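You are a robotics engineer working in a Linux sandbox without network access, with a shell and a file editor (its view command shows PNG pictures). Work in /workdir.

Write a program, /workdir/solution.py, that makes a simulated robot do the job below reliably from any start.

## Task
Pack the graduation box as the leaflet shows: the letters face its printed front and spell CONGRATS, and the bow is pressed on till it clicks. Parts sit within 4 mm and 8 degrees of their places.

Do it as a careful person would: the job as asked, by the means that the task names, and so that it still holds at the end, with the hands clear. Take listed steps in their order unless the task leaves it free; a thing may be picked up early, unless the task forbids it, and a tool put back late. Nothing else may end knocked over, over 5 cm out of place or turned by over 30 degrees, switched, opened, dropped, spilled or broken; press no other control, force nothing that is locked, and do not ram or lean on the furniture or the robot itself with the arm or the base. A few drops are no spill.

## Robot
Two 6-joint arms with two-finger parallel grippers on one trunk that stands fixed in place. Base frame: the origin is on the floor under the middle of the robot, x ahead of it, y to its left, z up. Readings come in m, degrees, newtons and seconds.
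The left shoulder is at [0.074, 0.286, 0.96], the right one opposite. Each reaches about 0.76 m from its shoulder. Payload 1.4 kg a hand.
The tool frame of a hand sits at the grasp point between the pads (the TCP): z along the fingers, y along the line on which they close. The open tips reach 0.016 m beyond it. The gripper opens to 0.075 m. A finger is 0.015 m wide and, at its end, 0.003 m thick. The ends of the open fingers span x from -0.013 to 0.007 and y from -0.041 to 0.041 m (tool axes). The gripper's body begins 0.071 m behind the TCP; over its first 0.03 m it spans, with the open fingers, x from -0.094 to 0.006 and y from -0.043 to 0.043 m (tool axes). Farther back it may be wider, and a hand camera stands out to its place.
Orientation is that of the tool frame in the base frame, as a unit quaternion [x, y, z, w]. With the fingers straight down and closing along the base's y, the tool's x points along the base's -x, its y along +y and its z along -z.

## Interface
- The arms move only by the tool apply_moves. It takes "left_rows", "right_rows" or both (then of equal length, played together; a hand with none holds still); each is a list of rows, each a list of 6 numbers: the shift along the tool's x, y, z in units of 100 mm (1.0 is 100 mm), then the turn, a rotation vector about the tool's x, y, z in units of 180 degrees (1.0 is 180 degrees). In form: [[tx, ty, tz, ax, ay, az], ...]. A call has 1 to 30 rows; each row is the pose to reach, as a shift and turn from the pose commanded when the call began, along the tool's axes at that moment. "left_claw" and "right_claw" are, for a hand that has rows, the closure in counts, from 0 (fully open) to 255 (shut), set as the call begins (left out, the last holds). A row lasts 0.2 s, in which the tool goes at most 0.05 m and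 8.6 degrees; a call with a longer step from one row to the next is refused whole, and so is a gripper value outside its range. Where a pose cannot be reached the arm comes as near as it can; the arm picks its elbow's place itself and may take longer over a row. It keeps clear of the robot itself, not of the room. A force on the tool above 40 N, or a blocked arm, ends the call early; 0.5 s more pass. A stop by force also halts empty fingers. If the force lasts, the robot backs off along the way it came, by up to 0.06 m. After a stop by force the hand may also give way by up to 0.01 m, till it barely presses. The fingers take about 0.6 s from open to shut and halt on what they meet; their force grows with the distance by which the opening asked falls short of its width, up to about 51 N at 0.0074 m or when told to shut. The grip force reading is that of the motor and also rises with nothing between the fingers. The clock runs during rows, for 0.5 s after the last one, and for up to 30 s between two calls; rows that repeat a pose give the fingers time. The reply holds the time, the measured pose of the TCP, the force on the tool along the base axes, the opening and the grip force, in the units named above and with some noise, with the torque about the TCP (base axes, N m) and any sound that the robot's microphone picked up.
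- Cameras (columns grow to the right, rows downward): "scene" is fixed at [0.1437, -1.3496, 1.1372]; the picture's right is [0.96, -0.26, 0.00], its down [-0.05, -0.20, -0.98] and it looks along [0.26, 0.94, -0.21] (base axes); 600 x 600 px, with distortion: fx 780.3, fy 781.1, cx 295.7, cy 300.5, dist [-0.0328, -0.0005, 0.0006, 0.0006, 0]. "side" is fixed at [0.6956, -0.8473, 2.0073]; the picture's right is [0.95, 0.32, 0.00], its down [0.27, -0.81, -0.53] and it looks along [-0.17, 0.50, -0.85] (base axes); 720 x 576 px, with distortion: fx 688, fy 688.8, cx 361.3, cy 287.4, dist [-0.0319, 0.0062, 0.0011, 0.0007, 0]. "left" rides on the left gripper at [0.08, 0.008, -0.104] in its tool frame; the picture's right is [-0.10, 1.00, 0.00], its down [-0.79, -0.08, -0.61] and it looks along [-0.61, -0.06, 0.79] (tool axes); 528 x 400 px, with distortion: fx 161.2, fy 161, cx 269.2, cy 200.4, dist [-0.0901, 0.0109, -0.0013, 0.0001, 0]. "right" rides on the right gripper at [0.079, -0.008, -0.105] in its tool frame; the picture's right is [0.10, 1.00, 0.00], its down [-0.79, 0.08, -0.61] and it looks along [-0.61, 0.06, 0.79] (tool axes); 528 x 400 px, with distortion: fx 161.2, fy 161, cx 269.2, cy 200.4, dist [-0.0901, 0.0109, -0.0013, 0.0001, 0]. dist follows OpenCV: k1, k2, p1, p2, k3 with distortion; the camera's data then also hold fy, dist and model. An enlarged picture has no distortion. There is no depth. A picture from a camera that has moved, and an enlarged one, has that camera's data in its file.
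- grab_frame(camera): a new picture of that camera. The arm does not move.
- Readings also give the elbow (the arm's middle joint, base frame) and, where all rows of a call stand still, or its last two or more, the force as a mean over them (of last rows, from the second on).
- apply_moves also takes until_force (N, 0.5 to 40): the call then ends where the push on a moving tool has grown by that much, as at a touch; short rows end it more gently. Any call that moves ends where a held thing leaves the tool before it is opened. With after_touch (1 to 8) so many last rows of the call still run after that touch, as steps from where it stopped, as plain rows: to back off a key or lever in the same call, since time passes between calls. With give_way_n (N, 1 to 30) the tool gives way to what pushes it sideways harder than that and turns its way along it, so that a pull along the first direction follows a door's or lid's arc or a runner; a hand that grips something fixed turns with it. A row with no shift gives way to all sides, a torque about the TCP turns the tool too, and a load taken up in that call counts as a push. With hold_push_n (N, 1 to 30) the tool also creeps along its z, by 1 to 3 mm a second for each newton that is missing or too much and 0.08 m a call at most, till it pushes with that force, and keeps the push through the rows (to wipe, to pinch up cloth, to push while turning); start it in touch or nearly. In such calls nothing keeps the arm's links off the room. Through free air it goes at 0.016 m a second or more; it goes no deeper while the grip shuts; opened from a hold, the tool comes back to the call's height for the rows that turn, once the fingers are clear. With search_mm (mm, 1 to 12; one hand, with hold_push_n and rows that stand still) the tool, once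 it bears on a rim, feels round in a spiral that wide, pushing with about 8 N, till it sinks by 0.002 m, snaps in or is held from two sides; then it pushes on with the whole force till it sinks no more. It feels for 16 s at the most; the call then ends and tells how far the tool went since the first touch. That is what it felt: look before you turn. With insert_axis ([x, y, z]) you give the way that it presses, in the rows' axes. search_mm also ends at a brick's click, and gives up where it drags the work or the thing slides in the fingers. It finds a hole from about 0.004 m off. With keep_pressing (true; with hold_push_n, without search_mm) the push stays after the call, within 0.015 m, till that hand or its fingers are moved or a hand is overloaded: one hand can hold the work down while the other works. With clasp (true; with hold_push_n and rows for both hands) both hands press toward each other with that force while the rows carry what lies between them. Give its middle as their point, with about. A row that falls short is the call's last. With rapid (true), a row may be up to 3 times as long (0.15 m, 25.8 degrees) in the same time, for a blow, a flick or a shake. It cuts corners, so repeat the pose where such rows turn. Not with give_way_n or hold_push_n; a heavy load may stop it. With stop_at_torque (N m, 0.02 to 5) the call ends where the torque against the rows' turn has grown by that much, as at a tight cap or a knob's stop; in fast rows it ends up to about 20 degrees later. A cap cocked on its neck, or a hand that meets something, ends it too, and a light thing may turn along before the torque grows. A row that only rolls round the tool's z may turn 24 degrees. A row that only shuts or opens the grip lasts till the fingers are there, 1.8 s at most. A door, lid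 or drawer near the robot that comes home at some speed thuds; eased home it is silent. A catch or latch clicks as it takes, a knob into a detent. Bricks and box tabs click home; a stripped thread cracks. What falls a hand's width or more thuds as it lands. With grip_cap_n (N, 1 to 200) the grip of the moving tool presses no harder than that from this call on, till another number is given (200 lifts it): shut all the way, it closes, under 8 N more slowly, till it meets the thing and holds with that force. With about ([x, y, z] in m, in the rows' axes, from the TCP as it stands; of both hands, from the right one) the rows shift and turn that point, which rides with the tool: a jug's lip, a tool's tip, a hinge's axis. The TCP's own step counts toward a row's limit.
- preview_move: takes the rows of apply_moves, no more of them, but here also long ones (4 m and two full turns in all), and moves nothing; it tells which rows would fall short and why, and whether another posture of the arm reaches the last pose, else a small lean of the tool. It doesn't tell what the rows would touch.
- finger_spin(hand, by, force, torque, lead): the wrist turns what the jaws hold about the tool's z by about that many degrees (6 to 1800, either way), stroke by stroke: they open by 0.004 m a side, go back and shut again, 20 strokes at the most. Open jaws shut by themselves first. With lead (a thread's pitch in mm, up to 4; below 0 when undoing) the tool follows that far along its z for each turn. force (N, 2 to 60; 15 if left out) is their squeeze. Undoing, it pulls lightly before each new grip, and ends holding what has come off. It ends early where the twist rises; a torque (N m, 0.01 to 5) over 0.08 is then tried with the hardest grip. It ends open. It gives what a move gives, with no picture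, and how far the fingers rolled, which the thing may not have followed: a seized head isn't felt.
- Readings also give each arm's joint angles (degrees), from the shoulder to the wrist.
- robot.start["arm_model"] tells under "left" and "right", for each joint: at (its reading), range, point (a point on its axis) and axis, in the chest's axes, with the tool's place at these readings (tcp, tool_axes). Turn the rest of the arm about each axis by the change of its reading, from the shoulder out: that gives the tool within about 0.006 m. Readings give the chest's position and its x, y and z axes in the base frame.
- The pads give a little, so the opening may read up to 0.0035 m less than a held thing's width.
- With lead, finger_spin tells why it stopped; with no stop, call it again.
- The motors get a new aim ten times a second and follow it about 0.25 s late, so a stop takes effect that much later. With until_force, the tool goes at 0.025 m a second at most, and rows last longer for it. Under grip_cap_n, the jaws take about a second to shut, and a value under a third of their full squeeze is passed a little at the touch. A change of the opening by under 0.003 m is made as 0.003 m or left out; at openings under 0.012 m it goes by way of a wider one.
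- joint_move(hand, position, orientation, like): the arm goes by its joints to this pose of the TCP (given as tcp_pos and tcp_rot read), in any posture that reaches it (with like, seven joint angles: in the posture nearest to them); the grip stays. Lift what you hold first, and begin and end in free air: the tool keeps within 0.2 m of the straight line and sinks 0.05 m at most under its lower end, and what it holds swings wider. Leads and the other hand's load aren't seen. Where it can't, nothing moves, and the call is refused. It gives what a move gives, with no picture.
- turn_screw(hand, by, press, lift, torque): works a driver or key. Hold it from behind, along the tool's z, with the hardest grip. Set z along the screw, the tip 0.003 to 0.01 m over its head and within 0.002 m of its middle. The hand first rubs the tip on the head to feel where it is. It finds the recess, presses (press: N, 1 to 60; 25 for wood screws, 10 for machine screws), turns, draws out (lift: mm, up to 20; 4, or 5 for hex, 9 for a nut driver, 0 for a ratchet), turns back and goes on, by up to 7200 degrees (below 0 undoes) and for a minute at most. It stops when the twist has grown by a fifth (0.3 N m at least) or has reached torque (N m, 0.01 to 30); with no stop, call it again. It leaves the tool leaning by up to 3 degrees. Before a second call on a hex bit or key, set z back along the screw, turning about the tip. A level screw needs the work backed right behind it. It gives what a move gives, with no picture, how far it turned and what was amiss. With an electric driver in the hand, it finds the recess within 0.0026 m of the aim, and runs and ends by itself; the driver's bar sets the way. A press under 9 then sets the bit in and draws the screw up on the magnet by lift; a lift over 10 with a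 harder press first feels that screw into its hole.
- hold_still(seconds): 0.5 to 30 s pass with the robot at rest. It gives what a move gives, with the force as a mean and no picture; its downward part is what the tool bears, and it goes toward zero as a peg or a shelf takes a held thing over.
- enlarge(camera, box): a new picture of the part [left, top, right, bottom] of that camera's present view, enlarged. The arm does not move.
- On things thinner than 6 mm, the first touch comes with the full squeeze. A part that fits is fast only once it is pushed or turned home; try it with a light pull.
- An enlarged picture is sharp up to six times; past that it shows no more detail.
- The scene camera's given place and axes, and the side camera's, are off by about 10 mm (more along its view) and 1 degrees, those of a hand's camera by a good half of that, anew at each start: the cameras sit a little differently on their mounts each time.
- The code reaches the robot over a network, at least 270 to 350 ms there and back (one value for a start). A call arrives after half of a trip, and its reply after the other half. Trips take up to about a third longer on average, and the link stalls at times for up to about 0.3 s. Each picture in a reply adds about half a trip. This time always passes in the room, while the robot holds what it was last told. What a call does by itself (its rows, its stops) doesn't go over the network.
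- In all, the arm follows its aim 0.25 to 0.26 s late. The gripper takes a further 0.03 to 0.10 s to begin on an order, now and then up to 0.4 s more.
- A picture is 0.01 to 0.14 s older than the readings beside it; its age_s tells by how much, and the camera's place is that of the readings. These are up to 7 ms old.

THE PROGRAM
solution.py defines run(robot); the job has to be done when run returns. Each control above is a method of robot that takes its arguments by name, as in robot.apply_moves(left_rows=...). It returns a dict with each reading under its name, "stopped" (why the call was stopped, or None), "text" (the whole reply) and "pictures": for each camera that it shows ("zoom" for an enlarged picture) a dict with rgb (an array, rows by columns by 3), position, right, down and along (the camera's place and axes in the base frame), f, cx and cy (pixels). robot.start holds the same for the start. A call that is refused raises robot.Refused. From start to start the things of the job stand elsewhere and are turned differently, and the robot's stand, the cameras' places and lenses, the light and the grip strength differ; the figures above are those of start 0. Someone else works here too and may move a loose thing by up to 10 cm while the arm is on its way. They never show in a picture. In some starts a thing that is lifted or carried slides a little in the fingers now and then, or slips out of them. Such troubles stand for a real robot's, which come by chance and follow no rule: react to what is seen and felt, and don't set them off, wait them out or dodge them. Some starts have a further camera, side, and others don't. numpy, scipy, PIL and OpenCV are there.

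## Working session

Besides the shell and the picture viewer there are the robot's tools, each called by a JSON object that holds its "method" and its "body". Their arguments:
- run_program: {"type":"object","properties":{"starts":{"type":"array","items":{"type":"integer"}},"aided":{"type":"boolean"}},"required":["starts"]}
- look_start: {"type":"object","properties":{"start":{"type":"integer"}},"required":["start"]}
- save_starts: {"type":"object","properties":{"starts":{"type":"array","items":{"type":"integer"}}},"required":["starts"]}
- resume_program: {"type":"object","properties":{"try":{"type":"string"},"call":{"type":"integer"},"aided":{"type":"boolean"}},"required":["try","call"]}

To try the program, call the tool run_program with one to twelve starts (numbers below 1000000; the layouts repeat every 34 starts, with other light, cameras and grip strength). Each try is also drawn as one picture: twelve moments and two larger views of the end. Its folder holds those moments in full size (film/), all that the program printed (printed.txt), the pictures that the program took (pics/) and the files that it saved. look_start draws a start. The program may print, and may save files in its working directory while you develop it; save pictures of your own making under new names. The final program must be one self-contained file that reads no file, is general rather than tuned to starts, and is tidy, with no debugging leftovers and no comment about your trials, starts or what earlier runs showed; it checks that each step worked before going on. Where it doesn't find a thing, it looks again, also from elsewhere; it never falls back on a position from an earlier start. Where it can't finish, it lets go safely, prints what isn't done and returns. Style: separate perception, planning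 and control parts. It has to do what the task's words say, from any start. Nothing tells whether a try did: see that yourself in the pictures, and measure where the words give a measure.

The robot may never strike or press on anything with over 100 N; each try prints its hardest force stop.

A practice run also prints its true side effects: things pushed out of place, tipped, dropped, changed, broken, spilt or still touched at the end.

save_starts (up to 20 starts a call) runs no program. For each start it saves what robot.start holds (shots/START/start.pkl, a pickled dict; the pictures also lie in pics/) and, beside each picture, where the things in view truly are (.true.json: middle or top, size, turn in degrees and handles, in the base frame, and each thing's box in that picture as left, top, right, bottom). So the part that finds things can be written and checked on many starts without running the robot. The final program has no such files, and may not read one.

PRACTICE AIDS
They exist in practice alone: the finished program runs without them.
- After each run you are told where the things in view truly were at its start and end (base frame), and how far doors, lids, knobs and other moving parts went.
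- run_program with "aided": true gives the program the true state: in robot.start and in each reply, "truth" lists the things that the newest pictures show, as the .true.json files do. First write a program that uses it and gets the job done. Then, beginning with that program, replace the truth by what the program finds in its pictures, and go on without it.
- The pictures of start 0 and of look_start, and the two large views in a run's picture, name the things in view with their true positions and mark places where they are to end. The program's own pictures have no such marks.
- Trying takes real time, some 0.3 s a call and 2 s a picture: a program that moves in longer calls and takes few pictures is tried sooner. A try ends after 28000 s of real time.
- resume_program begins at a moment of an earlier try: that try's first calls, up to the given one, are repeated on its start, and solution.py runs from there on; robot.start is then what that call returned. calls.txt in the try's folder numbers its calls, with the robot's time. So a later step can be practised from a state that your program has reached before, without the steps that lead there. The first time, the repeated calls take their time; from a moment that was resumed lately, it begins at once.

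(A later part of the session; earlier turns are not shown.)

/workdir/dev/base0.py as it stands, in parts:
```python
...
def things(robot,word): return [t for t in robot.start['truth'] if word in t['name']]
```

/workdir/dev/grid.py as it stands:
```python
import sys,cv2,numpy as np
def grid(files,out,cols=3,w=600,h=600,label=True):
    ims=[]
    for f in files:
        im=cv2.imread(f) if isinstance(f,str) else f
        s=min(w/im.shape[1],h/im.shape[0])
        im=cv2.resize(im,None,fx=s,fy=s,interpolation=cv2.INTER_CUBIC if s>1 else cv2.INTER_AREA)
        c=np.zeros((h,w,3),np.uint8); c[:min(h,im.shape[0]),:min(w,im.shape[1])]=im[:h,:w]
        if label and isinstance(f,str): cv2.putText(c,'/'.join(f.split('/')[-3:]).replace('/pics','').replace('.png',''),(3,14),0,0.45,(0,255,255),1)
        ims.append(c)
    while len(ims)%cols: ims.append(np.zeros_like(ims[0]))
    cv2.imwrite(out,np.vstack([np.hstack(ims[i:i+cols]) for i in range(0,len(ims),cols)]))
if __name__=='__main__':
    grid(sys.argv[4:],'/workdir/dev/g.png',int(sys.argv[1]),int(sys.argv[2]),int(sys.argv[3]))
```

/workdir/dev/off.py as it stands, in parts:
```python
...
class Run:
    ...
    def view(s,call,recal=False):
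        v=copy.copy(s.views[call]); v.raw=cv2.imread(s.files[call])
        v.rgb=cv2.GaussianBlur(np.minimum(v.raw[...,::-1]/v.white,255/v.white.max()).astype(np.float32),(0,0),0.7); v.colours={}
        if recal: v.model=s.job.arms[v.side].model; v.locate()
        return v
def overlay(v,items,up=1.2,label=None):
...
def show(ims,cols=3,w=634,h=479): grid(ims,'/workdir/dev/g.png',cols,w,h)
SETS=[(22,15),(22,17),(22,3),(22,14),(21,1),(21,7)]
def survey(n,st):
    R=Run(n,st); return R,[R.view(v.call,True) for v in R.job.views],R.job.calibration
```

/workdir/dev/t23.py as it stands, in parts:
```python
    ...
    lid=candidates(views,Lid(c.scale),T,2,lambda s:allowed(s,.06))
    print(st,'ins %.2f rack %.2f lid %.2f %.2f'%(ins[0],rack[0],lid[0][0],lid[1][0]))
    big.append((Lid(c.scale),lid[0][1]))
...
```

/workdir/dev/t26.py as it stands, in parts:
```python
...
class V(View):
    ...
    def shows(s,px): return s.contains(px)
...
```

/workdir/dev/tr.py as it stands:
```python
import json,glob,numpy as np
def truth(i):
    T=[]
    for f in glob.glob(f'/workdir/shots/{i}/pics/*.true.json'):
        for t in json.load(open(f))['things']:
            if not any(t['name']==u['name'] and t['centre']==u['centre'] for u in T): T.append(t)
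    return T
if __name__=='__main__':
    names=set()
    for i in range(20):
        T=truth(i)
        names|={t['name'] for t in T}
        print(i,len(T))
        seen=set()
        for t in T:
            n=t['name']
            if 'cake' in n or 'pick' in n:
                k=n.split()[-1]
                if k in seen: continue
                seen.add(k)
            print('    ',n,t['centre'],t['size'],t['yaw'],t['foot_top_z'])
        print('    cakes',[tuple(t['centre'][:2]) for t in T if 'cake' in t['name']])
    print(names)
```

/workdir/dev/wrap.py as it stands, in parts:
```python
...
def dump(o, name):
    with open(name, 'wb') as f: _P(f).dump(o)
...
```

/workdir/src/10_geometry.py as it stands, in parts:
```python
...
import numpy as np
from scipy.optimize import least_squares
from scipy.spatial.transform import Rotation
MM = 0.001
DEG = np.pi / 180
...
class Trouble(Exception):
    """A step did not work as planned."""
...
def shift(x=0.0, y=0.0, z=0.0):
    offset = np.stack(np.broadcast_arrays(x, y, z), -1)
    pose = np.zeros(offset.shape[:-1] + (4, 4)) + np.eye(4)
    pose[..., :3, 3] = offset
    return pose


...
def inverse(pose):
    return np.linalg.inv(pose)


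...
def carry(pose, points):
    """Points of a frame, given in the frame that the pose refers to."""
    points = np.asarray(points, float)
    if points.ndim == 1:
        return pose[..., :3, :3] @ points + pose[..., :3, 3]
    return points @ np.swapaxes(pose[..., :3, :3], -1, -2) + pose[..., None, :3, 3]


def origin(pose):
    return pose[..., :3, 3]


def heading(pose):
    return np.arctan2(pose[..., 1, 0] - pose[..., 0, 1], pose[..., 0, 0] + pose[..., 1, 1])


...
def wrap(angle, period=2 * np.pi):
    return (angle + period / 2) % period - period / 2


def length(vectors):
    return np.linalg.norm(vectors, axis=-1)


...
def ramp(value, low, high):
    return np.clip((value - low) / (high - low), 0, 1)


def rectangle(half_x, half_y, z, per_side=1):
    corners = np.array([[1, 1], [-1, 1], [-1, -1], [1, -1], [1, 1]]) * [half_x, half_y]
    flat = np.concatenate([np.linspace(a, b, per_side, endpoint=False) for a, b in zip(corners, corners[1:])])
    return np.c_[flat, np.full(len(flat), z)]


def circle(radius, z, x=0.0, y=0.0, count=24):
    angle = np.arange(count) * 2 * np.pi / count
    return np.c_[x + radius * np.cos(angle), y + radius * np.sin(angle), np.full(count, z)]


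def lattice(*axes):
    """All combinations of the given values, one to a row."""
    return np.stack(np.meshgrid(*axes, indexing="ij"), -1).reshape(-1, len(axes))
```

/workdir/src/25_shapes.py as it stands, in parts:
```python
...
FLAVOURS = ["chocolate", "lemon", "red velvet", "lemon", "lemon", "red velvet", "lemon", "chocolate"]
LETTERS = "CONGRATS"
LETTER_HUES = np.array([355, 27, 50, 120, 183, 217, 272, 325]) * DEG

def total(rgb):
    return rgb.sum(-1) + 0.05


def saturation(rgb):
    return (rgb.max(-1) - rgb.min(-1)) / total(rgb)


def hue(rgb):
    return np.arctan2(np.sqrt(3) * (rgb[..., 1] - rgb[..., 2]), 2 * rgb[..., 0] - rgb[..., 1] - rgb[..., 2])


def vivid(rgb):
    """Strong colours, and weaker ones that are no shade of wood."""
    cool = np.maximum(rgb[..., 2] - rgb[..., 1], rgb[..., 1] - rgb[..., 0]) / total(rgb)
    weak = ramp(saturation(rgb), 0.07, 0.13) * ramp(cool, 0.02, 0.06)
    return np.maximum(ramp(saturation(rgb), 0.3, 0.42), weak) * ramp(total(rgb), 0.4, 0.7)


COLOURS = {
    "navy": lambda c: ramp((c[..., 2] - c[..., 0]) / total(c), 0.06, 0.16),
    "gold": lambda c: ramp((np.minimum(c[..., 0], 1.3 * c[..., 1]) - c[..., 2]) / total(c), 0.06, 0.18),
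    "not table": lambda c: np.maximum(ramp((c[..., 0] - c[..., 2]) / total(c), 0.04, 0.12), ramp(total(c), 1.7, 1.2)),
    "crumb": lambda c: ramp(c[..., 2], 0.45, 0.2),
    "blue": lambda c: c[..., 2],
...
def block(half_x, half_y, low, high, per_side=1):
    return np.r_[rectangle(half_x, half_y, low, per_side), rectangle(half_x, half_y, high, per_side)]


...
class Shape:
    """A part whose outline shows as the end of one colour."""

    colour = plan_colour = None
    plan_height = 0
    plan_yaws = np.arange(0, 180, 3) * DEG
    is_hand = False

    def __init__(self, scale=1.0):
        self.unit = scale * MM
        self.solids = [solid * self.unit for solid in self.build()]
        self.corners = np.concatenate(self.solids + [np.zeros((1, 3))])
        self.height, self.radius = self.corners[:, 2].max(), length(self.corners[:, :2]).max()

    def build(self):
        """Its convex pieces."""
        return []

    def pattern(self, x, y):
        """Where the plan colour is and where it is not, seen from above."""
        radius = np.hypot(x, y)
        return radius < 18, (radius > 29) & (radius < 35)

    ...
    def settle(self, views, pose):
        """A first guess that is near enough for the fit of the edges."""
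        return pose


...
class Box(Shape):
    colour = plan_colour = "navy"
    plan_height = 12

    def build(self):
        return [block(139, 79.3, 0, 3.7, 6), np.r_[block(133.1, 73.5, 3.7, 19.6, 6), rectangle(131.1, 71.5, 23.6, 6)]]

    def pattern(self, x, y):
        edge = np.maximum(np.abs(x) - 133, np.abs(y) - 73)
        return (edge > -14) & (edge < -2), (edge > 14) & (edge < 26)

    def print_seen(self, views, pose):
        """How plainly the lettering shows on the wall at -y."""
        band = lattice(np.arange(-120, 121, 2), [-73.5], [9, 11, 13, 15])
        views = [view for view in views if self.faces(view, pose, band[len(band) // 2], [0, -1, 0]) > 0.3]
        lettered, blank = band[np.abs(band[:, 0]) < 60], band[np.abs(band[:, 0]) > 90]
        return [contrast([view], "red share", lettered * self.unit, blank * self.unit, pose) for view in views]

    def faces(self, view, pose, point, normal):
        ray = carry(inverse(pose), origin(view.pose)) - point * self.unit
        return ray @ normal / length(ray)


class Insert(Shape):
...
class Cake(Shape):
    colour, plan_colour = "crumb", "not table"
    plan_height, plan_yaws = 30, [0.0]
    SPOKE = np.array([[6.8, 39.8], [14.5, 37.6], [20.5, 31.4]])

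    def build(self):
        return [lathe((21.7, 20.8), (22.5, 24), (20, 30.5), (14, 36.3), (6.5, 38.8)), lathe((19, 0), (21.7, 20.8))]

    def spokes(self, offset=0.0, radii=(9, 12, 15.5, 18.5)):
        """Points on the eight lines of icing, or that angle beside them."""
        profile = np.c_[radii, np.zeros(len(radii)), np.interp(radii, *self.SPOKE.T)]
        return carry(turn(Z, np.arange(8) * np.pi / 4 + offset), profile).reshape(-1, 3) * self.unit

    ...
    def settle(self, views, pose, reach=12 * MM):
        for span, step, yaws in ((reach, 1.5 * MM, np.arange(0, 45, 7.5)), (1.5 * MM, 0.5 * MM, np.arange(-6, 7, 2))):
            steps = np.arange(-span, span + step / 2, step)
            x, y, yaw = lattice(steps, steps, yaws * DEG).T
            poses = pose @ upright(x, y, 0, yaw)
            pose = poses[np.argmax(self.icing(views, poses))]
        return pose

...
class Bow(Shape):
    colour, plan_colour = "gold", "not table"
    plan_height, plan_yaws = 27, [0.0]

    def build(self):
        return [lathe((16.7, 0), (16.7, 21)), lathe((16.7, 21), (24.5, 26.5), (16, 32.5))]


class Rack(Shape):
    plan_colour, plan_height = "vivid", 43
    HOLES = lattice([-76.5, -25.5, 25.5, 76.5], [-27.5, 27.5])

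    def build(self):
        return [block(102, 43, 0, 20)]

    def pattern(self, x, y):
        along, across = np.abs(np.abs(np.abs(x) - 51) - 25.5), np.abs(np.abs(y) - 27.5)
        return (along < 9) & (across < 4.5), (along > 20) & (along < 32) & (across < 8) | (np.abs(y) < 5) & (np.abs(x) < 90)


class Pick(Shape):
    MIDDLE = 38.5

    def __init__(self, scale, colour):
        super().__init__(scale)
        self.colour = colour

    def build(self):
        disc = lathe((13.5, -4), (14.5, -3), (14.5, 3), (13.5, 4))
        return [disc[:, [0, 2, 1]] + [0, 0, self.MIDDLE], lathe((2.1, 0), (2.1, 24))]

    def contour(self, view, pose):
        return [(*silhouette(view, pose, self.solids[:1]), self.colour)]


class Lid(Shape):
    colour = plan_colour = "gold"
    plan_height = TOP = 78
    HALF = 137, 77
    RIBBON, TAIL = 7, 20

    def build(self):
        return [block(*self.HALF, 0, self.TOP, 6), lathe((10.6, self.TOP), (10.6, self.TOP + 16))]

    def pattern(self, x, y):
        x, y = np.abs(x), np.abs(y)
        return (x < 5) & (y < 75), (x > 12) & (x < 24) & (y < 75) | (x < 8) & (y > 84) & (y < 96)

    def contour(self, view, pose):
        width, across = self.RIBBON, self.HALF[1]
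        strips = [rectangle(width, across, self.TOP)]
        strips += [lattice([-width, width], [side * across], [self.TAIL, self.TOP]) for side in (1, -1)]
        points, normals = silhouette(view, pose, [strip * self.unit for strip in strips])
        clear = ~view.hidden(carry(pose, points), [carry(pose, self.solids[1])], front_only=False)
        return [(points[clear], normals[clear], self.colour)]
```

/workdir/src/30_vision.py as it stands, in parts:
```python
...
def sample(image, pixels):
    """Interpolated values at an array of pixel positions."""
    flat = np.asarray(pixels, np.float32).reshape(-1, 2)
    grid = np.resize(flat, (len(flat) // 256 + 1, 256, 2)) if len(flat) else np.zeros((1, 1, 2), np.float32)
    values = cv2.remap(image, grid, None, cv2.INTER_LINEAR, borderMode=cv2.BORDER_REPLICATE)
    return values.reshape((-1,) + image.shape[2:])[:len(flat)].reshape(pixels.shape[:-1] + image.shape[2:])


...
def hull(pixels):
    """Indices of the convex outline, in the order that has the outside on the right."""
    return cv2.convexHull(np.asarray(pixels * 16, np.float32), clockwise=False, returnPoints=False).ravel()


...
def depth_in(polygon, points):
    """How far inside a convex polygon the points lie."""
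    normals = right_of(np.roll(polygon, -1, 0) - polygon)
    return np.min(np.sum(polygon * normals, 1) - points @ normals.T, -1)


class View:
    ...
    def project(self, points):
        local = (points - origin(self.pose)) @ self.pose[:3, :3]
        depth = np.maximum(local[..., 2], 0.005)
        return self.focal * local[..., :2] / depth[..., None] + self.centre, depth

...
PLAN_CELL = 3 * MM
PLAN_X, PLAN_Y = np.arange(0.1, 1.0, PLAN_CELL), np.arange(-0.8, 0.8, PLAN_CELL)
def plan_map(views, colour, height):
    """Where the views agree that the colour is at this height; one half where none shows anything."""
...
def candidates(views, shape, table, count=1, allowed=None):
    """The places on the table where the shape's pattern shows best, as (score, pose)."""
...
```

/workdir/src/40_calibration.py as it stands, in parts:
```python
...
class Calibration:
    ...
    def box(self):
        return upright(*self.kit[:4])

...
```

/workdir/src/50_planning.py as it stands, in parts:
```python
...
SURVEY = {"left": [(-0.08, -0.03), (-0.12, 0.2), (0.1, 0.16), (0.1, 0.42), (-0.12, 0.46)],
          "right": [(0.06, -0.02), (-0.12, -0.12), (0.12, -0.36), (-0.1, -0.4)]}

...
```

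```bash
cd /workdir && python3 - <<'E'
import re
p='src/25_shapes.py'; s=open(p).read()
s=s.replace('''    colour = plan_colour = None
    plan_height = 0
    plan_yaws = np.arange(0, 180, 3) * DEG
    is_hand = False

    def __init__(self, scale=1.0):
        self.unit = scale * MM
        self.solids = [solid * self.unit for solid in self.build()]
''','''    colour = plan_colour = None
    plan_height, least_score = 0, 0.55
    plan_yaws = np.arange(0, 180, 3) * DEG
    is_hand = False
    # The room that it takes, as upright columns: x, y, half length, half width, rounding, top.
    COLUMNS = []

    def __init__(self, scale=1.0):
        self.unit = scale * MM
        self.columns = np.array(self.COLUMNS) * self.unit
        self.solids = [solid * self.unit for solid in self.build()]
''')
s=s.replace('''    plan_height = 12

    def build(self):
        return [block(139''','''    plan_height = 12
    FLOOR = 3.7
    COLUMNS = [(0, 0, 139, 79.3, 0, FLOOR), (131.6, 0, 1.5, 73.5, 0, 23.6), (-131.6, 0, 1.5, 73.5, 0, 23.6),
               (0, 72, 133, 1.5, 0, 23.6), (0, -72, 133, 1.5, 0, 23.6)]

    def build(self):
        return [block(139''')
s=s.replace('''    plan_height = 12

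    def build(self):
        legs''','''    plan_height = 12
    COLUMNS = [(0, 0, 129, 69.45, 0, 12.7), (0, 0, 13.5, 5.6, 0, 34)]

    def build(self):
        legs''')
s=s.replace('''    SPOKE = np''','''    COLUMNS = [(0, 0, 0, 0, 22.5, 29), (0, 0, 0, 0, 18, 35), (0, 0, 0, 0, 11, 39.5)]
    SPOKE = np''')
s=s.replace('''    plan_height, plan_yaws = 27, [0.0]
''','''    plan_height, plan_yaws = 27, [0.0]
    COLUMNS = [(0, 0, 0, 0, 24.5, 33)]
''')
s=s.replace('''    plan_colour, plan_height = "vivid", 43
''','''    plan_colour, plan_height, least_score = "vivid", 43, 0.45
    COLUMNS = [(0, 0, 102, 43, 0, 20)]
''')
s=s.replace('''    MIDDLE = 38.5

''','''    MIDDLE = 38.5
    COLUMNS = [(0, 0, 14.5, 4, 0, 46), (0, 0, 9, 4, 0, 53)]

''')
s=s.replace('''    RIBBON, TAIL = 7, 20
''','''    RIBBON, TAIL = 7, 20
    COLUMNS = [(0, 0, *HALF, 0, TOP), (0, 0, 0, 0, 10.6, TOP + 16)]
''')
s=s.replace('''    "crumb": lambda''','''    "table": lambda c: ramp(total(c), 1.8, 2.3) * ramp(saturation(c), 0.08, 0.04),
    "crumb": lambda''')
s=s.replace('''LETTER_HUES''','''CRUMBS = {"chocolate": (0.12, 0.09, 0.06), "lemon": (1.0, 0.68, 0.15), "red velvet": (0.5, 0.08, 0.08)}
LETTER_HUES''',1)
open(p,'w').write(s)
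p='src/10_geometry.py'; s=open(p).read()
s=s.replace("import least_squares","import least_squares, linear_sum_assignment")
open(p,'w').write(s)
E
cat > src/45_survey.py <<'E'


# ======================================================================================
# Perception: what stands where
# ======================================================================================

@dataclass(eq=False)
class Thing:
    name: str
    shape: Shape
    pose: np.ndarray

    @property
    def middle(self):
        return carry(self.pose, [0, 0, self.shape.height / 2])

    @property
    def solids(self):
        return [carry(self.pose, solid) for solid in self.shape.solids]

    def distance(self, points):
        """From each point to the thing; negative inside it and under it."""
        x, y, z = np.moveaxis(carry(inverse(self.pose), points), -1, 0)
        nearest = np.inf
        for middle_x, middle_y, half_x, half_y, rounding, top in self.shape.columns:
            beside = corner_distance(np.abs(x - middle_x) - half_x, np.abs(y - middle_y) - half_y) - rounding
            nearest = np.minimum(nearest, corner_distance(beside, z - top))
        return nearest

    def beside(self, spots):
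        """From each spot of the table to the thing's footprint."""
        return self.distance(np.concatenate([spots[..., :2], np.full(spots.shape[:-1] + (1,), -1.0)], -1))


def corner_distance(first, second):
    return np.hypot(np.maximum(first, 0), np.maximum(second, 0)) + np.minimum(np.maximum(first, second), 0)


def best_views(views, point, count):
    """The views that show the point largest and from the steepest angle."""
    def merit(view):
        ray = origin(view.pose) - point
        return view.focal / length(ray) * (max(ray[2], 0) / length(ray)) ** 1.5

    showing = [view for view in views if view.shows(view.project(point + circle(0.022, 0))[0]).all()]
    return sorted(showing, key=merit, reverse=True)[:count]


def colours_at(views, points):
    return np.concatenate([np.zeros((0, 3))] + [sample(view.rgb, view.project(points)[0]) for view in views])


def clear_of(things, margin):
    return lambda spots: np.min([thing.beside(spots) for thing in things], 0) > margin


def table_outline(views, table):
    """The convex outline of the table top that the views show."""
    plain = (plan_map(views, "table", table) > 0.7).astype(np.uint8)
    patches = cv2.connectedComponents(cv2.morphologyEx(plain, cv2.MORPH_OPEN, np.ones((5, 5), np.uint8)))[1].ravel()
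    large = np.flatnonzero(np.bincount(patches) > 1000)[1:]
    spots = lattice(PLAN_X, PLAN_Y)[np.isin(patches, large)]
    return spots[hull(spots * 1000)]


class Scene:
    """All parts of the kit. The cakes are listed in no order, the picks in the order of their letters."""

    def __init__(self, views, box, scale):
        self.table, self.scale = box[2, 3], scale
        self.outline = table_outline(views, self.table)
        self.things = []
        self.box = self.add("box", Box(scale), box)
        self.insert = self.find("insert", Insert(scale), views)
        self.rack = self.find("rack", Rack(scale), views)
        self.lid = self.find("lid", Lid(scale), views)
        self.cakes, self.bow = self.find_round_things(views)
        self.picks = self.find_picks(views)

    def add(self, name, shape, pose):
        self.things.append(Thing(name, shape, pose))
        return self.things[-1]

    def others(self, *things):
        return [thing for thing in self.things if thing not in things]

    def find(self, name, shape, views):
        score, pose = candidates(views, shape, self.table, 1, clear_of(self.things, 0.04))[0]
        if score < shape.least_score:
            raise Trouble(f"the {name} was not found")
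        return self.add(name, shape, pose)

    def round_things(self, views, allowed, count):
        """Candidates for cakes and the bow: their score, how plainly icing shows, their colour and their pose."""
        cake, found = Cake(self.scale), []
        for score, pose in candidates(views, cake, self.table, count, allowed):
            best = best_views(views, carry(pose, [0, 0, 0.03]), 1)
            if best and score > cake.least_score:
                settled = cake.settle(best, pose)
                icing = cake.icing(best, settled)
                crumb = np.median(colours_at(best, carry(settled, cake.spokes(np.pi / 8))), 0)
                found.append((score, icing, crumb, settled if icing > cake.LEAST_ICING else pose))
        return found

    def find_round_things(self, views):
        clear = clear_of(self.things, 0.015)
        found = self.round_things(views, lambda spots: clear(spots) & (depth_in(self.outline, spots) > 0.01), 20)
        iced = [entry for entry in found if entry[1] > Cake.LEAST_ICING][:len(FLAVOURS)]
        golden = [pose for _, icing, colour, pose in found if icing <= Cake.LEAST_ICING and COLOURS["gold"](colour) > 0.9]
        if len(iced) < len(FLAVOURS) or not golden:
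            raise Trouble("a cake or the bow was not found")
        misses = length(np.array([entry[2] for entry in iced])[:, None] - [CRUMBS[flavour] for flavour in FLAVOURS])
        cakes = [self.add(FLAVOURS[j] + " cake", Cake(self.scale), iced[i][3]) for i, j in zip(*linear_sum_assignment(misses))]
        return cakes, self.add("bow", Bow(self.scale), golden[0])

    def find_picks(self, views):
        unit = self.rack.shape.unit
        poses = self.rack.pose @ shift(*Rack.HOLES.T * unit, Rack.FLOOR * unit)
        disc = lattice(np.arange(-12, 13, 2), np.arange(-6, 7, 2), Pick.MIDDLE + np.arange(0, 15, 2)) * unit
        colours = []
        for pose in poses:
            pixels = colours_at(best_views(views, carry(pose, disc.mean(0)), 2), carry(pose, disc))
            if np.sum(vivid(pixels) > 0.7) < 20:
                raise Trouble("a letter pick was not found")
            colours.append(np.median(pixels[vivid(pixels) > 0.7], 0))
        order = linear_sum_assignment(wrap(LETTER_HUES[:, None] - hue(np.array(colours))) ** 2)[1]
        return [self.add("pick " + letter, Pick(self.scale, tuple(colours[i])), poses[i]) for letter, i in zip(LETTERS, order)]
E
python3 - <<'E'
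p='/workdir/src/25_shapes.py'; s=open(p).read()
s=s.replace('''    HOLES = lattice([-76.5, -25.5, 25.5, 76.5], [-27.5, 27.5])''','''    HOLES, FLOOR = lattice([-76.5, -25.5, 25.5, 76.5], [-27.5, 27.5]), 5''')
s=s.replace('''    SPOKE = np''','''    LEAST_ICING = 0.21
    SPOKE = np''')
open(p,'w').write(s)
p='/workdir/dev/off.py'; s=open(p).read()
s=s.replace("SETS=[(22,15),(22,17),(22,3),(22,14),(21,1),(21,7)]","SETS=sorted([(22,15),(22,17),(22,3),(22,14),(21,1),(21,7)]+[(24,i) for i in (0,2,4,5,6,8,9,10,11,12)],key=lambda x:x[1])")
open(p,'w').write(s)
E
cat > dev/t28.py <<'E'
from off import *
out={}
for n,st in SETS:
    R,views,c=survey(n,st); t=time.time(); tr=truth(st); off=c.kit[:2]-tr[0]['centre'][:2]
    try: S=Scene(views,c.box,c.scale)
    except Trouble as e: print(st,e); continue
    col=dict(zip(LETTERS,'red orange yellow green teal blue purple pink'.split())); errs=[]
    for th in S.things:
        nm=th.name.replace(' cake',' bite cake'); nm=col[nm[-1]]+' letter' if nm.startswith('pick') else nm
        d=[length(np.array(k['centre'][:2])+off-origin(th.pose)[:2]) for k in tr if nm in k['name']]
        errs.append(min(d)/MM if d else -1)
    print(st,'%.1fs'%(time.time()-t),np.round(errs).astype(int),'hue',np.round([wrap(hue(np.array(p.shape.colour))-h)/DEG for p,h in zip(S.picks,LETTER_HUES)]).astype(int),'edge %.3f'%S.outline[:,0].min())
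    out[st]=(S,{k:a.model for k,a in R.job.arms.items()})
dump(out,'/workdir/dev/scenes.pkl')
E
cd dev && python3 t28.py
```

```text
0 a cake or the bow was not found
1 3.3s [ 0  2 -1 -1  2  2  4  2  1  4  1  2 -1  3  4  4  2  3  3 -1 -1] hue [11  4  2  0  3  6  5 23] edge 0.262
2 3.4s [ 0  2 -1 -1  2  2  2  1  1  2  2  1 -1  4  4  6  4  4  5 -1 -1] hue [11  5  5 -5 -1  3 -6 13] edge 0.313
3 a cake or the bow was not found
4 3.5s [ 0  1 -1 -1  0  1  3  2  1  2  2  3 -1  3  4  4  4  4  6 -1 -1] hue [ 8  3  2 -5 -3  3  0 14] edge 0.226
5 3.4s [ 0  4 -1 -1  6  4  3  7  5  4  8  4 -1  2  2  3  3  3  5 -1 -1] hue [-2 -5 -3 -9 -9 -3 -9  5] edge 0.349
6 a cake or the bow was not found
7 2.6s [ 0  1 -1 -1  1  1  0  1  1  2  1  1 -1  1  2  1  1  2  2 -1 -1] hue [ -1  -3  -2 -14  -7   3  -7   5] edge 0.301
8 2.7s [ 0  1 -1 -1  1  0  2  3  2  3  0  1 -1  4  6  2  4  6  4 -1 -1] hue [ 1 -3 -2 -9 -5  4 -3  4] edge 0.289
9 2.7s [ 0  5 -1 -1  2  1  3  3  2  1  1  1 -1  6  6  6  5  7  6 -1 -1] hue [ 9  2  2  2  2  3  0 17] edge 0.346
10 2.7s [ 0  2 -1 -1  3  2  4  3  5  5  2  2 -1  1  1  3  3  0  4 -1 -1] hue [ -4  -7  -5 -13 -13  -3  -8   5] edge 0.271
11 a letter pick was not found
12 2.6s [ 0  2 -1 -1  3  1  3  2  2  3  3  4 -1  3  2  5  3  2  5 -1 -1] hue [ -4  -6  -4 -10  -9  -4  -2   4] edge 0.157
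14 a cake or the bow was not found
15 a cake or the bow was not found
17 a letter pick was not found
```

```bash
cd /workdir/dev && cat > t29.py <<'E'
from off import *
ims=[]
for n,st in SETS:
    if st not in (0,3,6,14,15,11,17): continue
    R,views,c=survey(n,st); S=Scene.__new__(Scene); S.table,S.scale,S.things=c.kit[2],c.scale,[]; S.outline=table_outline(views,S.table)
    S.box=S.add('box',Box(c.scale),c.box); S.insert=S.find('i',Insert(c.scale),views); S.rack=S.find('r',Rack(c.scale),views); S.lid=S.find('l',Lid(c.scale),views)
    clear=clear_of(S.things,.015)
    f=S.round_things(views, lambda spots: clear(spots) & (depth_in(S.outline, spots) > 0.01), 20)
    print(st,'lid',origin(S.lid.pose)[:2],'rack',origin(S.rack.pose)[:2],heading(S.rack.pose)/DEG)
    if st not in (11,17):
        for sc,ic,col,p in f[:12]: print('   %.2f %.2f'%(sc,ic),col,origin(p)[:2])
    im=cv2.cvtColor((plan_map(views,'table' if st not in (11,17) else 'vivid',S.table+(.04 if st in (11,17) else 0))*255).astype(np.uint8),cv2.COLOR_GRAY2BGR)
    px=lambda xy:np.round((xy-[PLAN_X[0],PLAN_Y[0]])/PLAN_CELL)[:,::-1].astype(np.int32)
    cv2.polylines(im,[px(S.outline)],True,(0,0,255))
    for th in S.things: cv2.polylines(im,[px(carry(th.pose,rectangle(*th.shape.columns[0,2:4],0))[:,:2])],True,(0,255,0))
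    cv2.putText(im,str(st),(3,14),0,.5,(0,255,255)); ims.append(im)
show(ims,3,534,300)
E
python3 t29.py
```

```text
0 lid [0.559 0.424] rack [ 0.466 -0.347] 99.0
   1.00 0.27 [0.918 0.661 0.368] [0.674 0.03 ]
   1.00 0.29 [0.749 0.495 0.221] [ 0.39  -0.101]
   1.00 0.37 [0.908 0.601 0.277] [0.67  0.216]
   0.97 0.43 [0.892 0.571 0.24 ] [0.351 0.417]
   0.94 0.10 [0.854 0.707 0.323] [ 0.325 -0.008]
   0.84 0.50 [0.356 0.101 0.137] [0.464 0.186]
   0.64 0.64 [0.452 0.129 0.185] [0.345 0.073]
   0.59 0.02 [0.634 0.551 0.406] [ 0.814 -0.029]
   0.58 0.05 [0.628 0.534 0.367] [0.757 0.181]
3 lid [0.694 0.349] rack [ 0.409 -0.302] 87.0
   0.99 0.07 [0.854 0.735 0.332] [ 0.406 -0.128]
   0.98 0.44 [1.002 0.791 0.282] [0.372 0.498]
   0.98 0.34 [1.025 0.837 0.371] [0.444 0.163]
   0.97 0.34 [1.015 0.826 0.391] [0.681 0.135]
   0.94 0.44 [0.979 0.773 0.281] [0.414 0.285]
   0.75 0.63 [0.486 0.233 0.162] [0.424 0.379]
   0.70 0.77 [0.525 0.23  0.161] [0.36  0.048]
   0.60 0.02 [0.304 0.31  0.306] [ 0.544 -0.638]
   0.59 0.05 [0.826 0.741 0.509] [0.784 0.145]
   0.57 0.72 [0.241 0.205 0.157] [0.553 0.2  ]
6 lid [0.664 0.364] rack [ 0.373 -0.323] 90.0
   1.00 0.11 [1.054 0.85  0.324] [ 0.436 -0.002]
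   0.99 0.28 [0.792 0.549 0.286] [ 0.418 -0.109]
   0.98 0.30 [0.846 0.58  0.317] [0.508 0.314]
   0.98 0.24 [0.844 0.606 0.367] [0.516 0.193]
   0.97 0.29 [0.867 0.61  0.323] [0.408 0.095]
   0.81 0.45 [0.382 0.168 0.188] [0.444 0.511]
   0.72 0.48 [0.375 0.136 0.176] [0.435 0.401]
   0.62 0.56 [0.184 0.141 0.123] [0.598 0.165]
11 lid [0.592 0.358] rack [ 0.379 -0.293] 105.0
14 lid [0.769 0.334] rack [ 0.412 -0.296] 102.0
   1.00 0.41 [1.011 0.622 0.227] [0.407 0.378]
   1.00 0.33 [0.992 0.644 0.297] [0.457 0.461]
   0.99 0.55 [1.064 0.636 0.19 ] [0.553 0.436]
   0.96 0.11 [0.945 0.804 0.347] [ 0.394 -0.05 ]
   0.95 0.29 [1.066 0.699 0.353] [0.501 0.267]
   0.68 0.65 [0.226 0.158 0.136] [0.557 0.353]
   0.68 0.02 [0.366 0.369 0.363] [ 0.532 -0.626]
   0.62 0.05 [0.587 0.522 0.455] [0.727 0.088]
   0.60 0.50 [0.541 0.199 0.24 ] [0.396 0.131]
   0.59 0.52 [0.539 0.163 0.227] [0.406 0.23 ]
   0.57 0.05 [0.67  0.607 0.454] [ 0.694 -0.104]
15 lid [0.604 0.364] rack [ 0.508 -0.311] 78.0
   0.99 0.30 [0.929 0.718 0.374] [0.717 0.111]
   0.99 0.08 [0.601 0.466 0.14 ] [ 0.451 -0.095]
   0.97 0.41 [0.926 0.669 0.281] [0.468 0.243]
   0.95 0.38 [0.938 0.698 0.306] [0.447 0.128]
   0.93 0.48 [0.899 0.637 0.253] [0.397 0.351]
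   0.85 0.62 [0.393 0.137 0.14 ] [0.364 0.447]
   0.78 0.58 [0.408 0.168 0.152] [0.471 0.402]
   0.64 0.65 [0.202 0.157 0.143] [0.423 0.034]
   0.56 0.07 [0.516 0.472 0.43 ] [0.793 0.277]
17 lid [0.682 0.403] rack [ 0.511 -0.281] 114.0
```

View /workdir/dev/g.png

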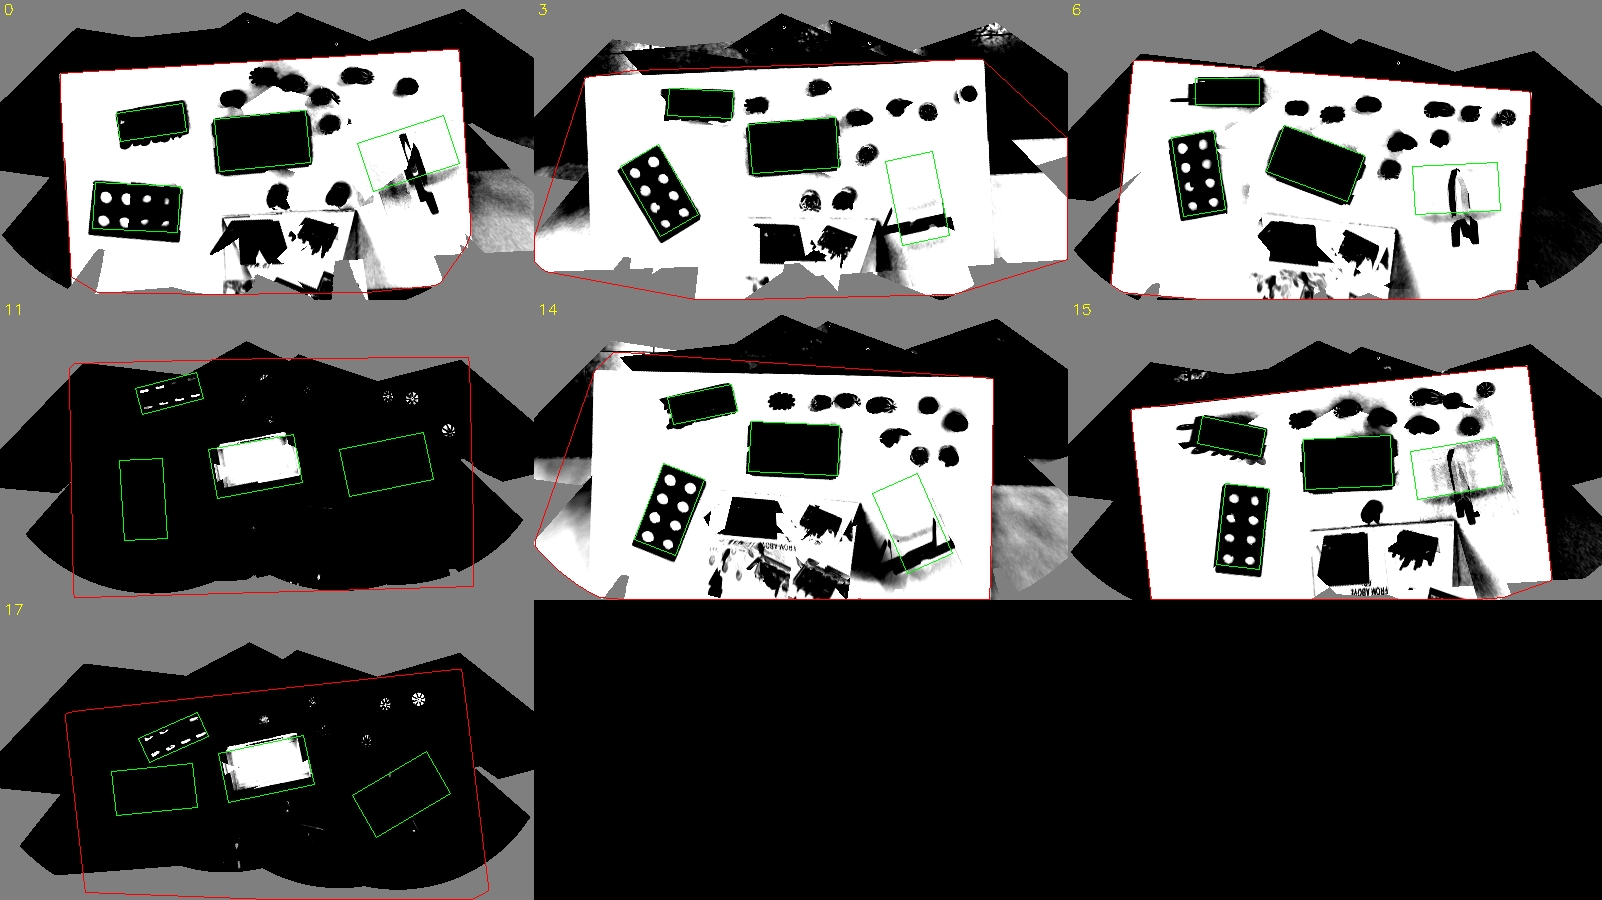

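```bash
cd /workdir && python3 - <<'E'
p='/workdir/src/25_shapes.py'; s=open(p).read()
s=s.replace("[355, 27, 50, 120, 183, 217, 272, 325]","[358, 26, 50, 114, 178, 219, 268, 336]")
s=s.replace("    plan_height, plan_yaws = 30, [0.0]","    plan_height, plan_yaws, least_score = 30, [0.0], 0.25")
s=s.replace('''CRUMBS = {"chocolate": (0.12, 0.09, 0.06), "lemon": (1.0, 0.68, 0.15), "red velvet": (0.5, 0.08, 0.08)}''','''CRUMBS = {"chocolate": (0.2, 0.16, 0.14), "lemon": (0.93, 0.65, 0.3), "red velvet": (0.45, 0.16, 0.17)}''')
open(p,'w').write(s)
p='/workdir/src/45_survey.py'; s=open(p).read()
s=s.replace('''    large = np.flatnonzero(np.bincount(patches) > 1000)[1:]
    spots = lattice(PLAN_X, PLAN_Y)[np.isin(patches, large)]
''','''    spots = lattice(PLAN_X, PLAN_Y)[patches == 1 + np.argmax(np.bincount(patches)[1:])]
''')
s=s.replace("np.ones((5, 5), np.uint8)))[1]","np.ones((9, 9), np.uint8)))[1]")
s=s.replace('''            if np.sum(vivid(pixels) > 0.7) < 20:
                raise Trouble("a letter pick was not found")
            colours.append(np.median(pixels[vivid(pixels) > 0.7], 0))
''','''            if not len(pixels):
                raise Trouble("a letter pick was not found")
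            colours.append(np.median(pixels[vivid(pixels) >= np.percentile(vivid(pixels), 85)], 0))
''')
s=s.replace("> 0.01), 20)","> 0.01), 30)")
open(p,'w').write(s)
E
cd dev; cat >> t28.py <<'E'
for st,(S,m) in out.items(): print(st,np.round(np.array([p.shape.colour for p in S.picks])*100).astype(int).tolist())
E
python3 t28.py
```

```text
0 a cake or the bow was not found
1 3.5s [ 0  2 -1 -1  2  2  4  2  1  4  1  2 -1  3  4  4  2  3  3 -1 -1] hue [ 8  5  2  6  8  4  8 11] edge 0.262
2 3.7s [ 0  2 -1 -1  2  2  2  1  1  2  2  1 -1  4  4  6  4  4  5 -1 -1] hue [ 7  6  5  1  4  1 -2  1] edge 0.313
3 3.7s [ 0  1 -1 -1  3  3  2  2  4  2  1  3 -1  2  1  1  2  2  3 -1 -1] hue [ 2  1  1  3  0 -1  0 -1] edge 0.277
4 3.7s [ 0  1 -1 -1  0  1  3  2  1  2  2  3 -1  3  4  4  4  4  6 -1 -1] hue [5 4 2 1 2 2 4 3] edge 0.226
5 3.6s [ 0  4 -1 -1  6  4  3  7  5  4  8  4 -1  2  2  3  3  3  5 -1 -1] hue [-5 -4 -3 -3 -3 -5 -6 -6] edge 0.352
6 3.6s [ 0  1 -1 -1  0  3  1  1  4  3  3  1 -1  4  3  6  5  3  5 -1 -1] hue [ 2  2  2  2  4  4  0 -8] edge 0.280
7 3.5s [ 0  1 -1 -1  1  1  0  1  1  2  1  1 -1  1  2  1  1  2  2 -1 -1] hue [-4 -2 -1 -8 -2  1 -3 -7] edge 0.322
8 3.5s [ 0  1 -1 -1  1  0  2  3  2  3  0  1 -1  4  6  2  4  6  4 -1 -1] hue [-2 -2 -2 -3  0  2  0 -7] edge 0.289
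9 3.4s [ 0  5 -1 -1  2  1  3  3  2  1  1  1 -1  6  6  6  5  7  6 -1 -1] hue [6 3 2 8 7 1 4 5] edge 0.346
10 3.7s [ 0  2 -1 -1  3  2  4  3  5  5  2  2 -1  1  1  3  3  0  4 -1 -1] hue [-8 -6 -5 -7 -7 -4 -4 -7] edge 0.274
11 a letter pick was not found
12 3.6s [ 0  2 -1 -1  3  1  3  2  2  3  3  4 -1  3  2  5  3  2  5 -1 -1] hue [-7 -6 -4 -4 -4 -6  1 -9] edge 0.157
14 3.7s [ 0  2 -1 -1  1  1  1  1  2  1  0  1 -1  3  2  3  3  4  3 -1 -1] hue [-1  5 10  0  3 -6  0 -2] edge 0.280
15 3.7s [ 0  4 -1 -1  1  1  1  1  0  1  2  1 -1  3  5  3  3  4  2 -1 -1] hue [ 1  0  0  2  0  0 -1  4] edge 0.298
17 3.5s [ 0  3 -1 -1  4  3  1  1  1  2  5  1 -1  4  4  5  4  4  5 -1 -1] hue [13  9  6 11 11  5  7 15] edge 0.310
1 [[89, 21, 12], [104, 58, 9], [95, 82, 6], [28, 65, 28], [18, 70, 77], [22, 42, 88], [57, 32, 73], [81, 44, 53]]
2 [[97, 23, 14], [108, 59, 3], [105, 96, 3], [32, 72, 28], [18, 78, 81], [23, 47, 93], [56, 34, 83], [108, 65, 82]]
3 [[119, 32, 31], [121, 66, 20], [130, 111, 16], [43, 84, 40], [33, 98, 96], [31, 59, 105], [67, 44, 94], [128, 81, 100]]
4 [[80, 22, 19], [83, 49, 14], [85, 74, 12], [30, 54, 27], [22, 64, 65], [22, 35, 61], [47, 30, 63], [87, 56, 67]]
5 [[76, 17, 25], [72, 36, 14], [84, 67, 13], [29, 56, 24], [18, 63, 58], [21, 43, 71], [40, 28, 60], [87, 53, 70]]
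6 [[81, 27, 27], [99, 61, 27], [97, 86, 28], [42, 69, 39], [32, 77, 79], [31, 45, 78], [61, 43, 81], [98, 67, 83]]
7 [[87, 19, 27], [109, 55, 17], [113, 92, 12], [34, 65, 25], [21, 72, 68], [23, 43, 81], [55, 34, 83], [99, 58, 79]]
8 [[75, 18, 22], [86, 45, 16], [81, 66, 10], [26, 48, 21], [19, 60, 58], [16, 27, 50], [44, 28, 61], [85, 50, 68]]
9 [[96, 28, 22], [108, 61, 17], [106, 92, 15], [43, 79, 44], [28, 78, 83], [34, 54, 94], [64, 41, 84], [109, 67, 81]]
10 [[96, 21, 35], [106, 51, 21], [108, 84, 15], [35, 65, 25], [20, 75, 65], [20, 43, 72], [53, 35, 79], [105, 61, 83]]
12 [[100, 19, 32], [106, 49, 17], [117, 90, 7], [36, 71, 28], [15, 73, 66], [19, 46, 78], [61, 38, 85], [114, 67, 92]]
14 [[97, 24, 28], [96, 55, 12], [97, 97, 5], [40, 82, 35], [25, 94, 95], [28, 59, 96], [65, 41, 93], [90, 57, 71]]
15 [[65, 15, 15], [81, 42, 11], [81, 68, 7], [27, 55, 25], [20, 59, 57], [18, 36, 68], [43, 28, 60], [75, 43, 54]]
17 [[80, 24, 10], [93, 55, 4], [97, 89, 5], [31, 65, 34], [21, 66, 75], [25, 41, 81], [53, 33, 68], [110, 69, 76]]
```

```bash
cd /workdir/dev && sed -i 's/if st not in (0,3,6,14,15,11,17)/if st not in (0,)/; s/> 0.01), 20)/> 0.01), 30)/; s/f\[:12\]/f[:22]/' t29.py && python3 t29.py; cat > t30.py <<'E'
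from off import *
ims=[]
R,views,c=survey(24,11); ims+=[overlay(v,[]) for v in views[5:]]
R,views,c=survey(24,0); ims+=[overlay(v,[]) for v in views[:5]]
show(ims,3,480,363)
E
python3 t30.py
```

```text
0 lid [0.559 0.424] rack [ 0.466 -0.347] 99.0
   1.00 0.29 [0.749 0.495 0.221] [ 0.39  -0.101]
   0.48 0.02 [0.215 0.21  0.204] [ 0.622 -0.596]
   0.46 0.11 [0.859 0.629 0.471] [0.664 0.016]
   0.45 0.04 [0.685 0.617 0.409] [ 0.754 -0.068]
   0.43 0.06 [0.671 0.578 0.386] [ 0.811 -0.038]
   0.33 0.02 [0.526 0.435 0.284] [ 0.748 -0.023]
   0.31 0.05 [0.832 0.737 0.653] [ 0.421 -0.431]
   0.25 0.05 [0.927 0.924 0.93 ] [ 0.631 -0.488]
```

View /workdir/dev/g.png

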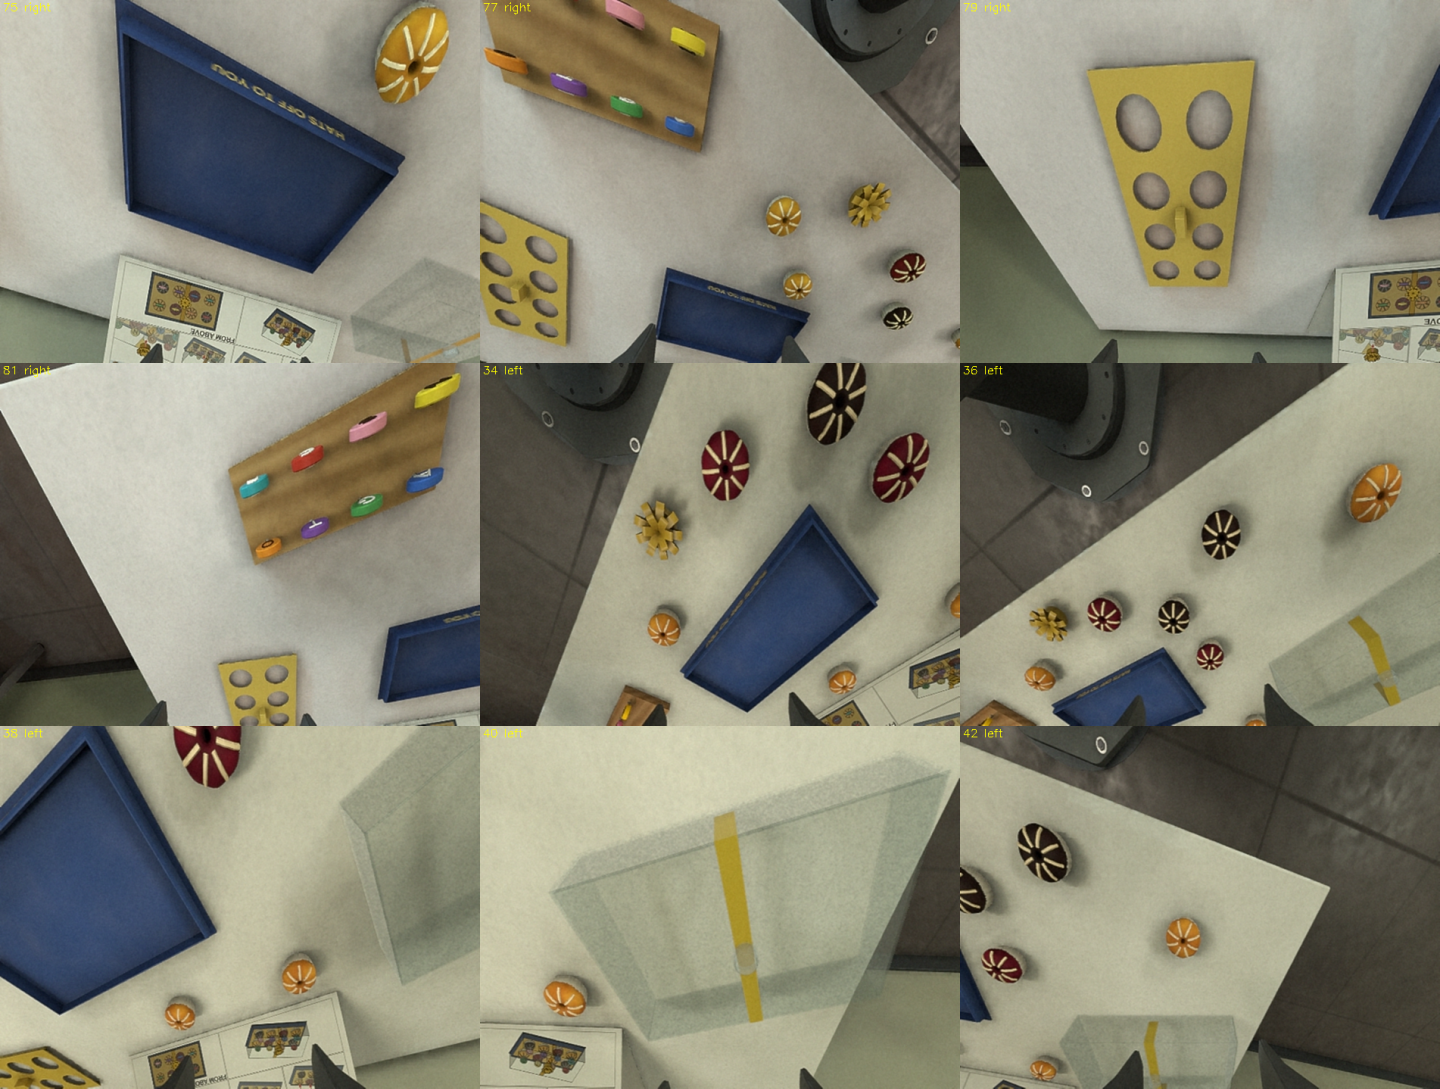

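```bash
cd /workdir && python3 - <<'E'
p='/workdir/src/45_survey.py'; s=open(p).read()
s=s.replace('''def table_outline(views, table):
    """The convex outline of the table top that the views show."""
''','''def table_outline(views, table, things):
    """The convex outline of the plain surface round the things."""
''')
s=s.replace('''    spots = lattice(PLAN_X, PLAN_Y)[patches == 1 + np.argmax(np.bincount(patches)[1:])]
''','''    spots = lattice(PLAN_X, PLAN_Y)
    spots = spots[(patches > 0) & np.isin(patches, patches[~clear_of(things, 0.02)(spots)])]
''')
s=s.replace('''        self.outline = table_outline(views, self.table)
        self.things = []''','''        self.things = []''')
s=s.replace('''        self.cakes, self.bow =''','''        self.outline = table_outline(views, self.table, self.things)
        self.cakes, self.bow =''')
s=s.replace("def best_views(views, point, count):","def best_views(views, point, radius, count):").replace("point + circle(0.022, 0)","point + circle(radius, 0)")
s=s.replace("carry(pose, [0, 0, 0.03]), 1)","carry(pose, [0, 0, 0.03]), 0.022, 1)").replace("disc.mean(0)), 2)","disc.mean(0)), 0.008, 2)")
open(p,'w').write(s)
p='/workdir/src/50_planning.py'; s=open(p).read()
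s=s.replace("(0.12, -0.36), (-0.1, -0.4)]","(0.12, -0.36), (-0.1, -0.42), (-0.18, -0.28)]")
open(p,'w').write(s)
E
cd dev; sed -i '$d' t28.py; python3 t28.py
```

```text
0 3.0s [ 0  5 -1 -1  5  1  5  2  1  1  0  1 -1  6  7  8  8  6  9 -1 -1] hue [-3 -3 -3 -4 -4 -5 -2 -5] edge 0.250
1 3.3s [ 0  2 -1 -1  2  2  4  2  1  4  1  2 -1  3  4  4  2  3  3 -1 -1] hue [ 8  5  2  6  8  4  8 11] edge 0.262
2 3.6s [ 0  2 -1 -1  2  2  2  1  1  2  2  1 -1  4  4  6  4  4  5 -1 -1] hue [ 7  6  5  1  4  1 -2  1] edge 0.313
3 3.5s [ 0  1 -1 -1  3  3  2  2  4  2  1  3 -1  2  1  1  2  2  3 -1 -1] hue [ 2  1  1  3  1 -1  0 -1] edge 0.277
4 3.5s [ 0  1 -1 -1  0  1  3  2  1  2  2  3 -1  3  4  4  4  4  6 -1 -1] hue [5 4 2 1 2 2 2 3] edge 0.226
5 3.4s [ 0  4 -1 -1  6  4  3  7  5  4  8  4 -1  2  2  3  3  3  5 -1 -1] hue [-5 -4 -3 -3 -3 -5 -6 -6] edge 0.352
6 3.5s [ 0  1 -1 -1  0  3  1  1  4  3  3  1 -1  4  3  6  5  3  5 -1 -1] hue [ 2  0  2  2  4  4  0 -5] edge 0.280
7 3.7s [ 0  1 -1 -1  1  1  0  1  1  2  1  1 -1  1  2  1  1  2  2 -1 -1] hue [-4 -2 -1 -8 -2  1 -3 -7] edge 0.322
8 3.6s [ 0  1 -1 -1  1  0  2  3  2  3  0  1 -1  4  6  2  4  6  4 -1 -1] hue [-1 -2 -2 -3  0  2  0 -7] edge 0.289
9 3.7s [ 0  5 -1 -1  2  1  3  3  2  1  1  1 -1  6  6  6  5  7  6 -1 -1] hue [6 3 2 8 7 1 4 5] edge 0.346
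10 3.8s [ 0  2 -1 -1  3  2  4  3  5  5  2  2 -1  1  1  3  3  0  4 -1 -1] hue [-8 -6 -5 -7 -8 -4 -4 -7] edge 0.274
11 3.7s [ 0  1 -1 -1  1  2  3  2  3  3  3  3 -1  2  3  4  2  2  3 -1 -1] hue [8 6 6 7 8 4 1 4] edge 0.274
12 3.6s [ 0  2 -1 -1  3  1  3  2  2  3  3  4 -1  3  2  5  3  2  5 -1 -1] hue [-7 -6 -4 -4 -4 -5  1 -9] edge 0.157
14 3.5s [ 0  2 -1 -1  1  1  1  1  2  1  0  1 -1  3  2  3  3  4  3 -1 -1] hue [-1  5 10  0  3 -6  0 -2] edge 0.280
15 3.7s [ 0  4 -1 -1  1  1  1  1  0  1  2  1 -1  3  5  3  3  4  2 -1 -1] hue [ 1  0  0  1  0  0 -1  4] edge 0.298
17 3.2s [ 0  3 -1 -1  4  3  1  1  1  2  5  1 -1  4  4  5  4  4  5 -1 -1] hue [13  9  6 11 11  5  9 15] edge 0.310
```

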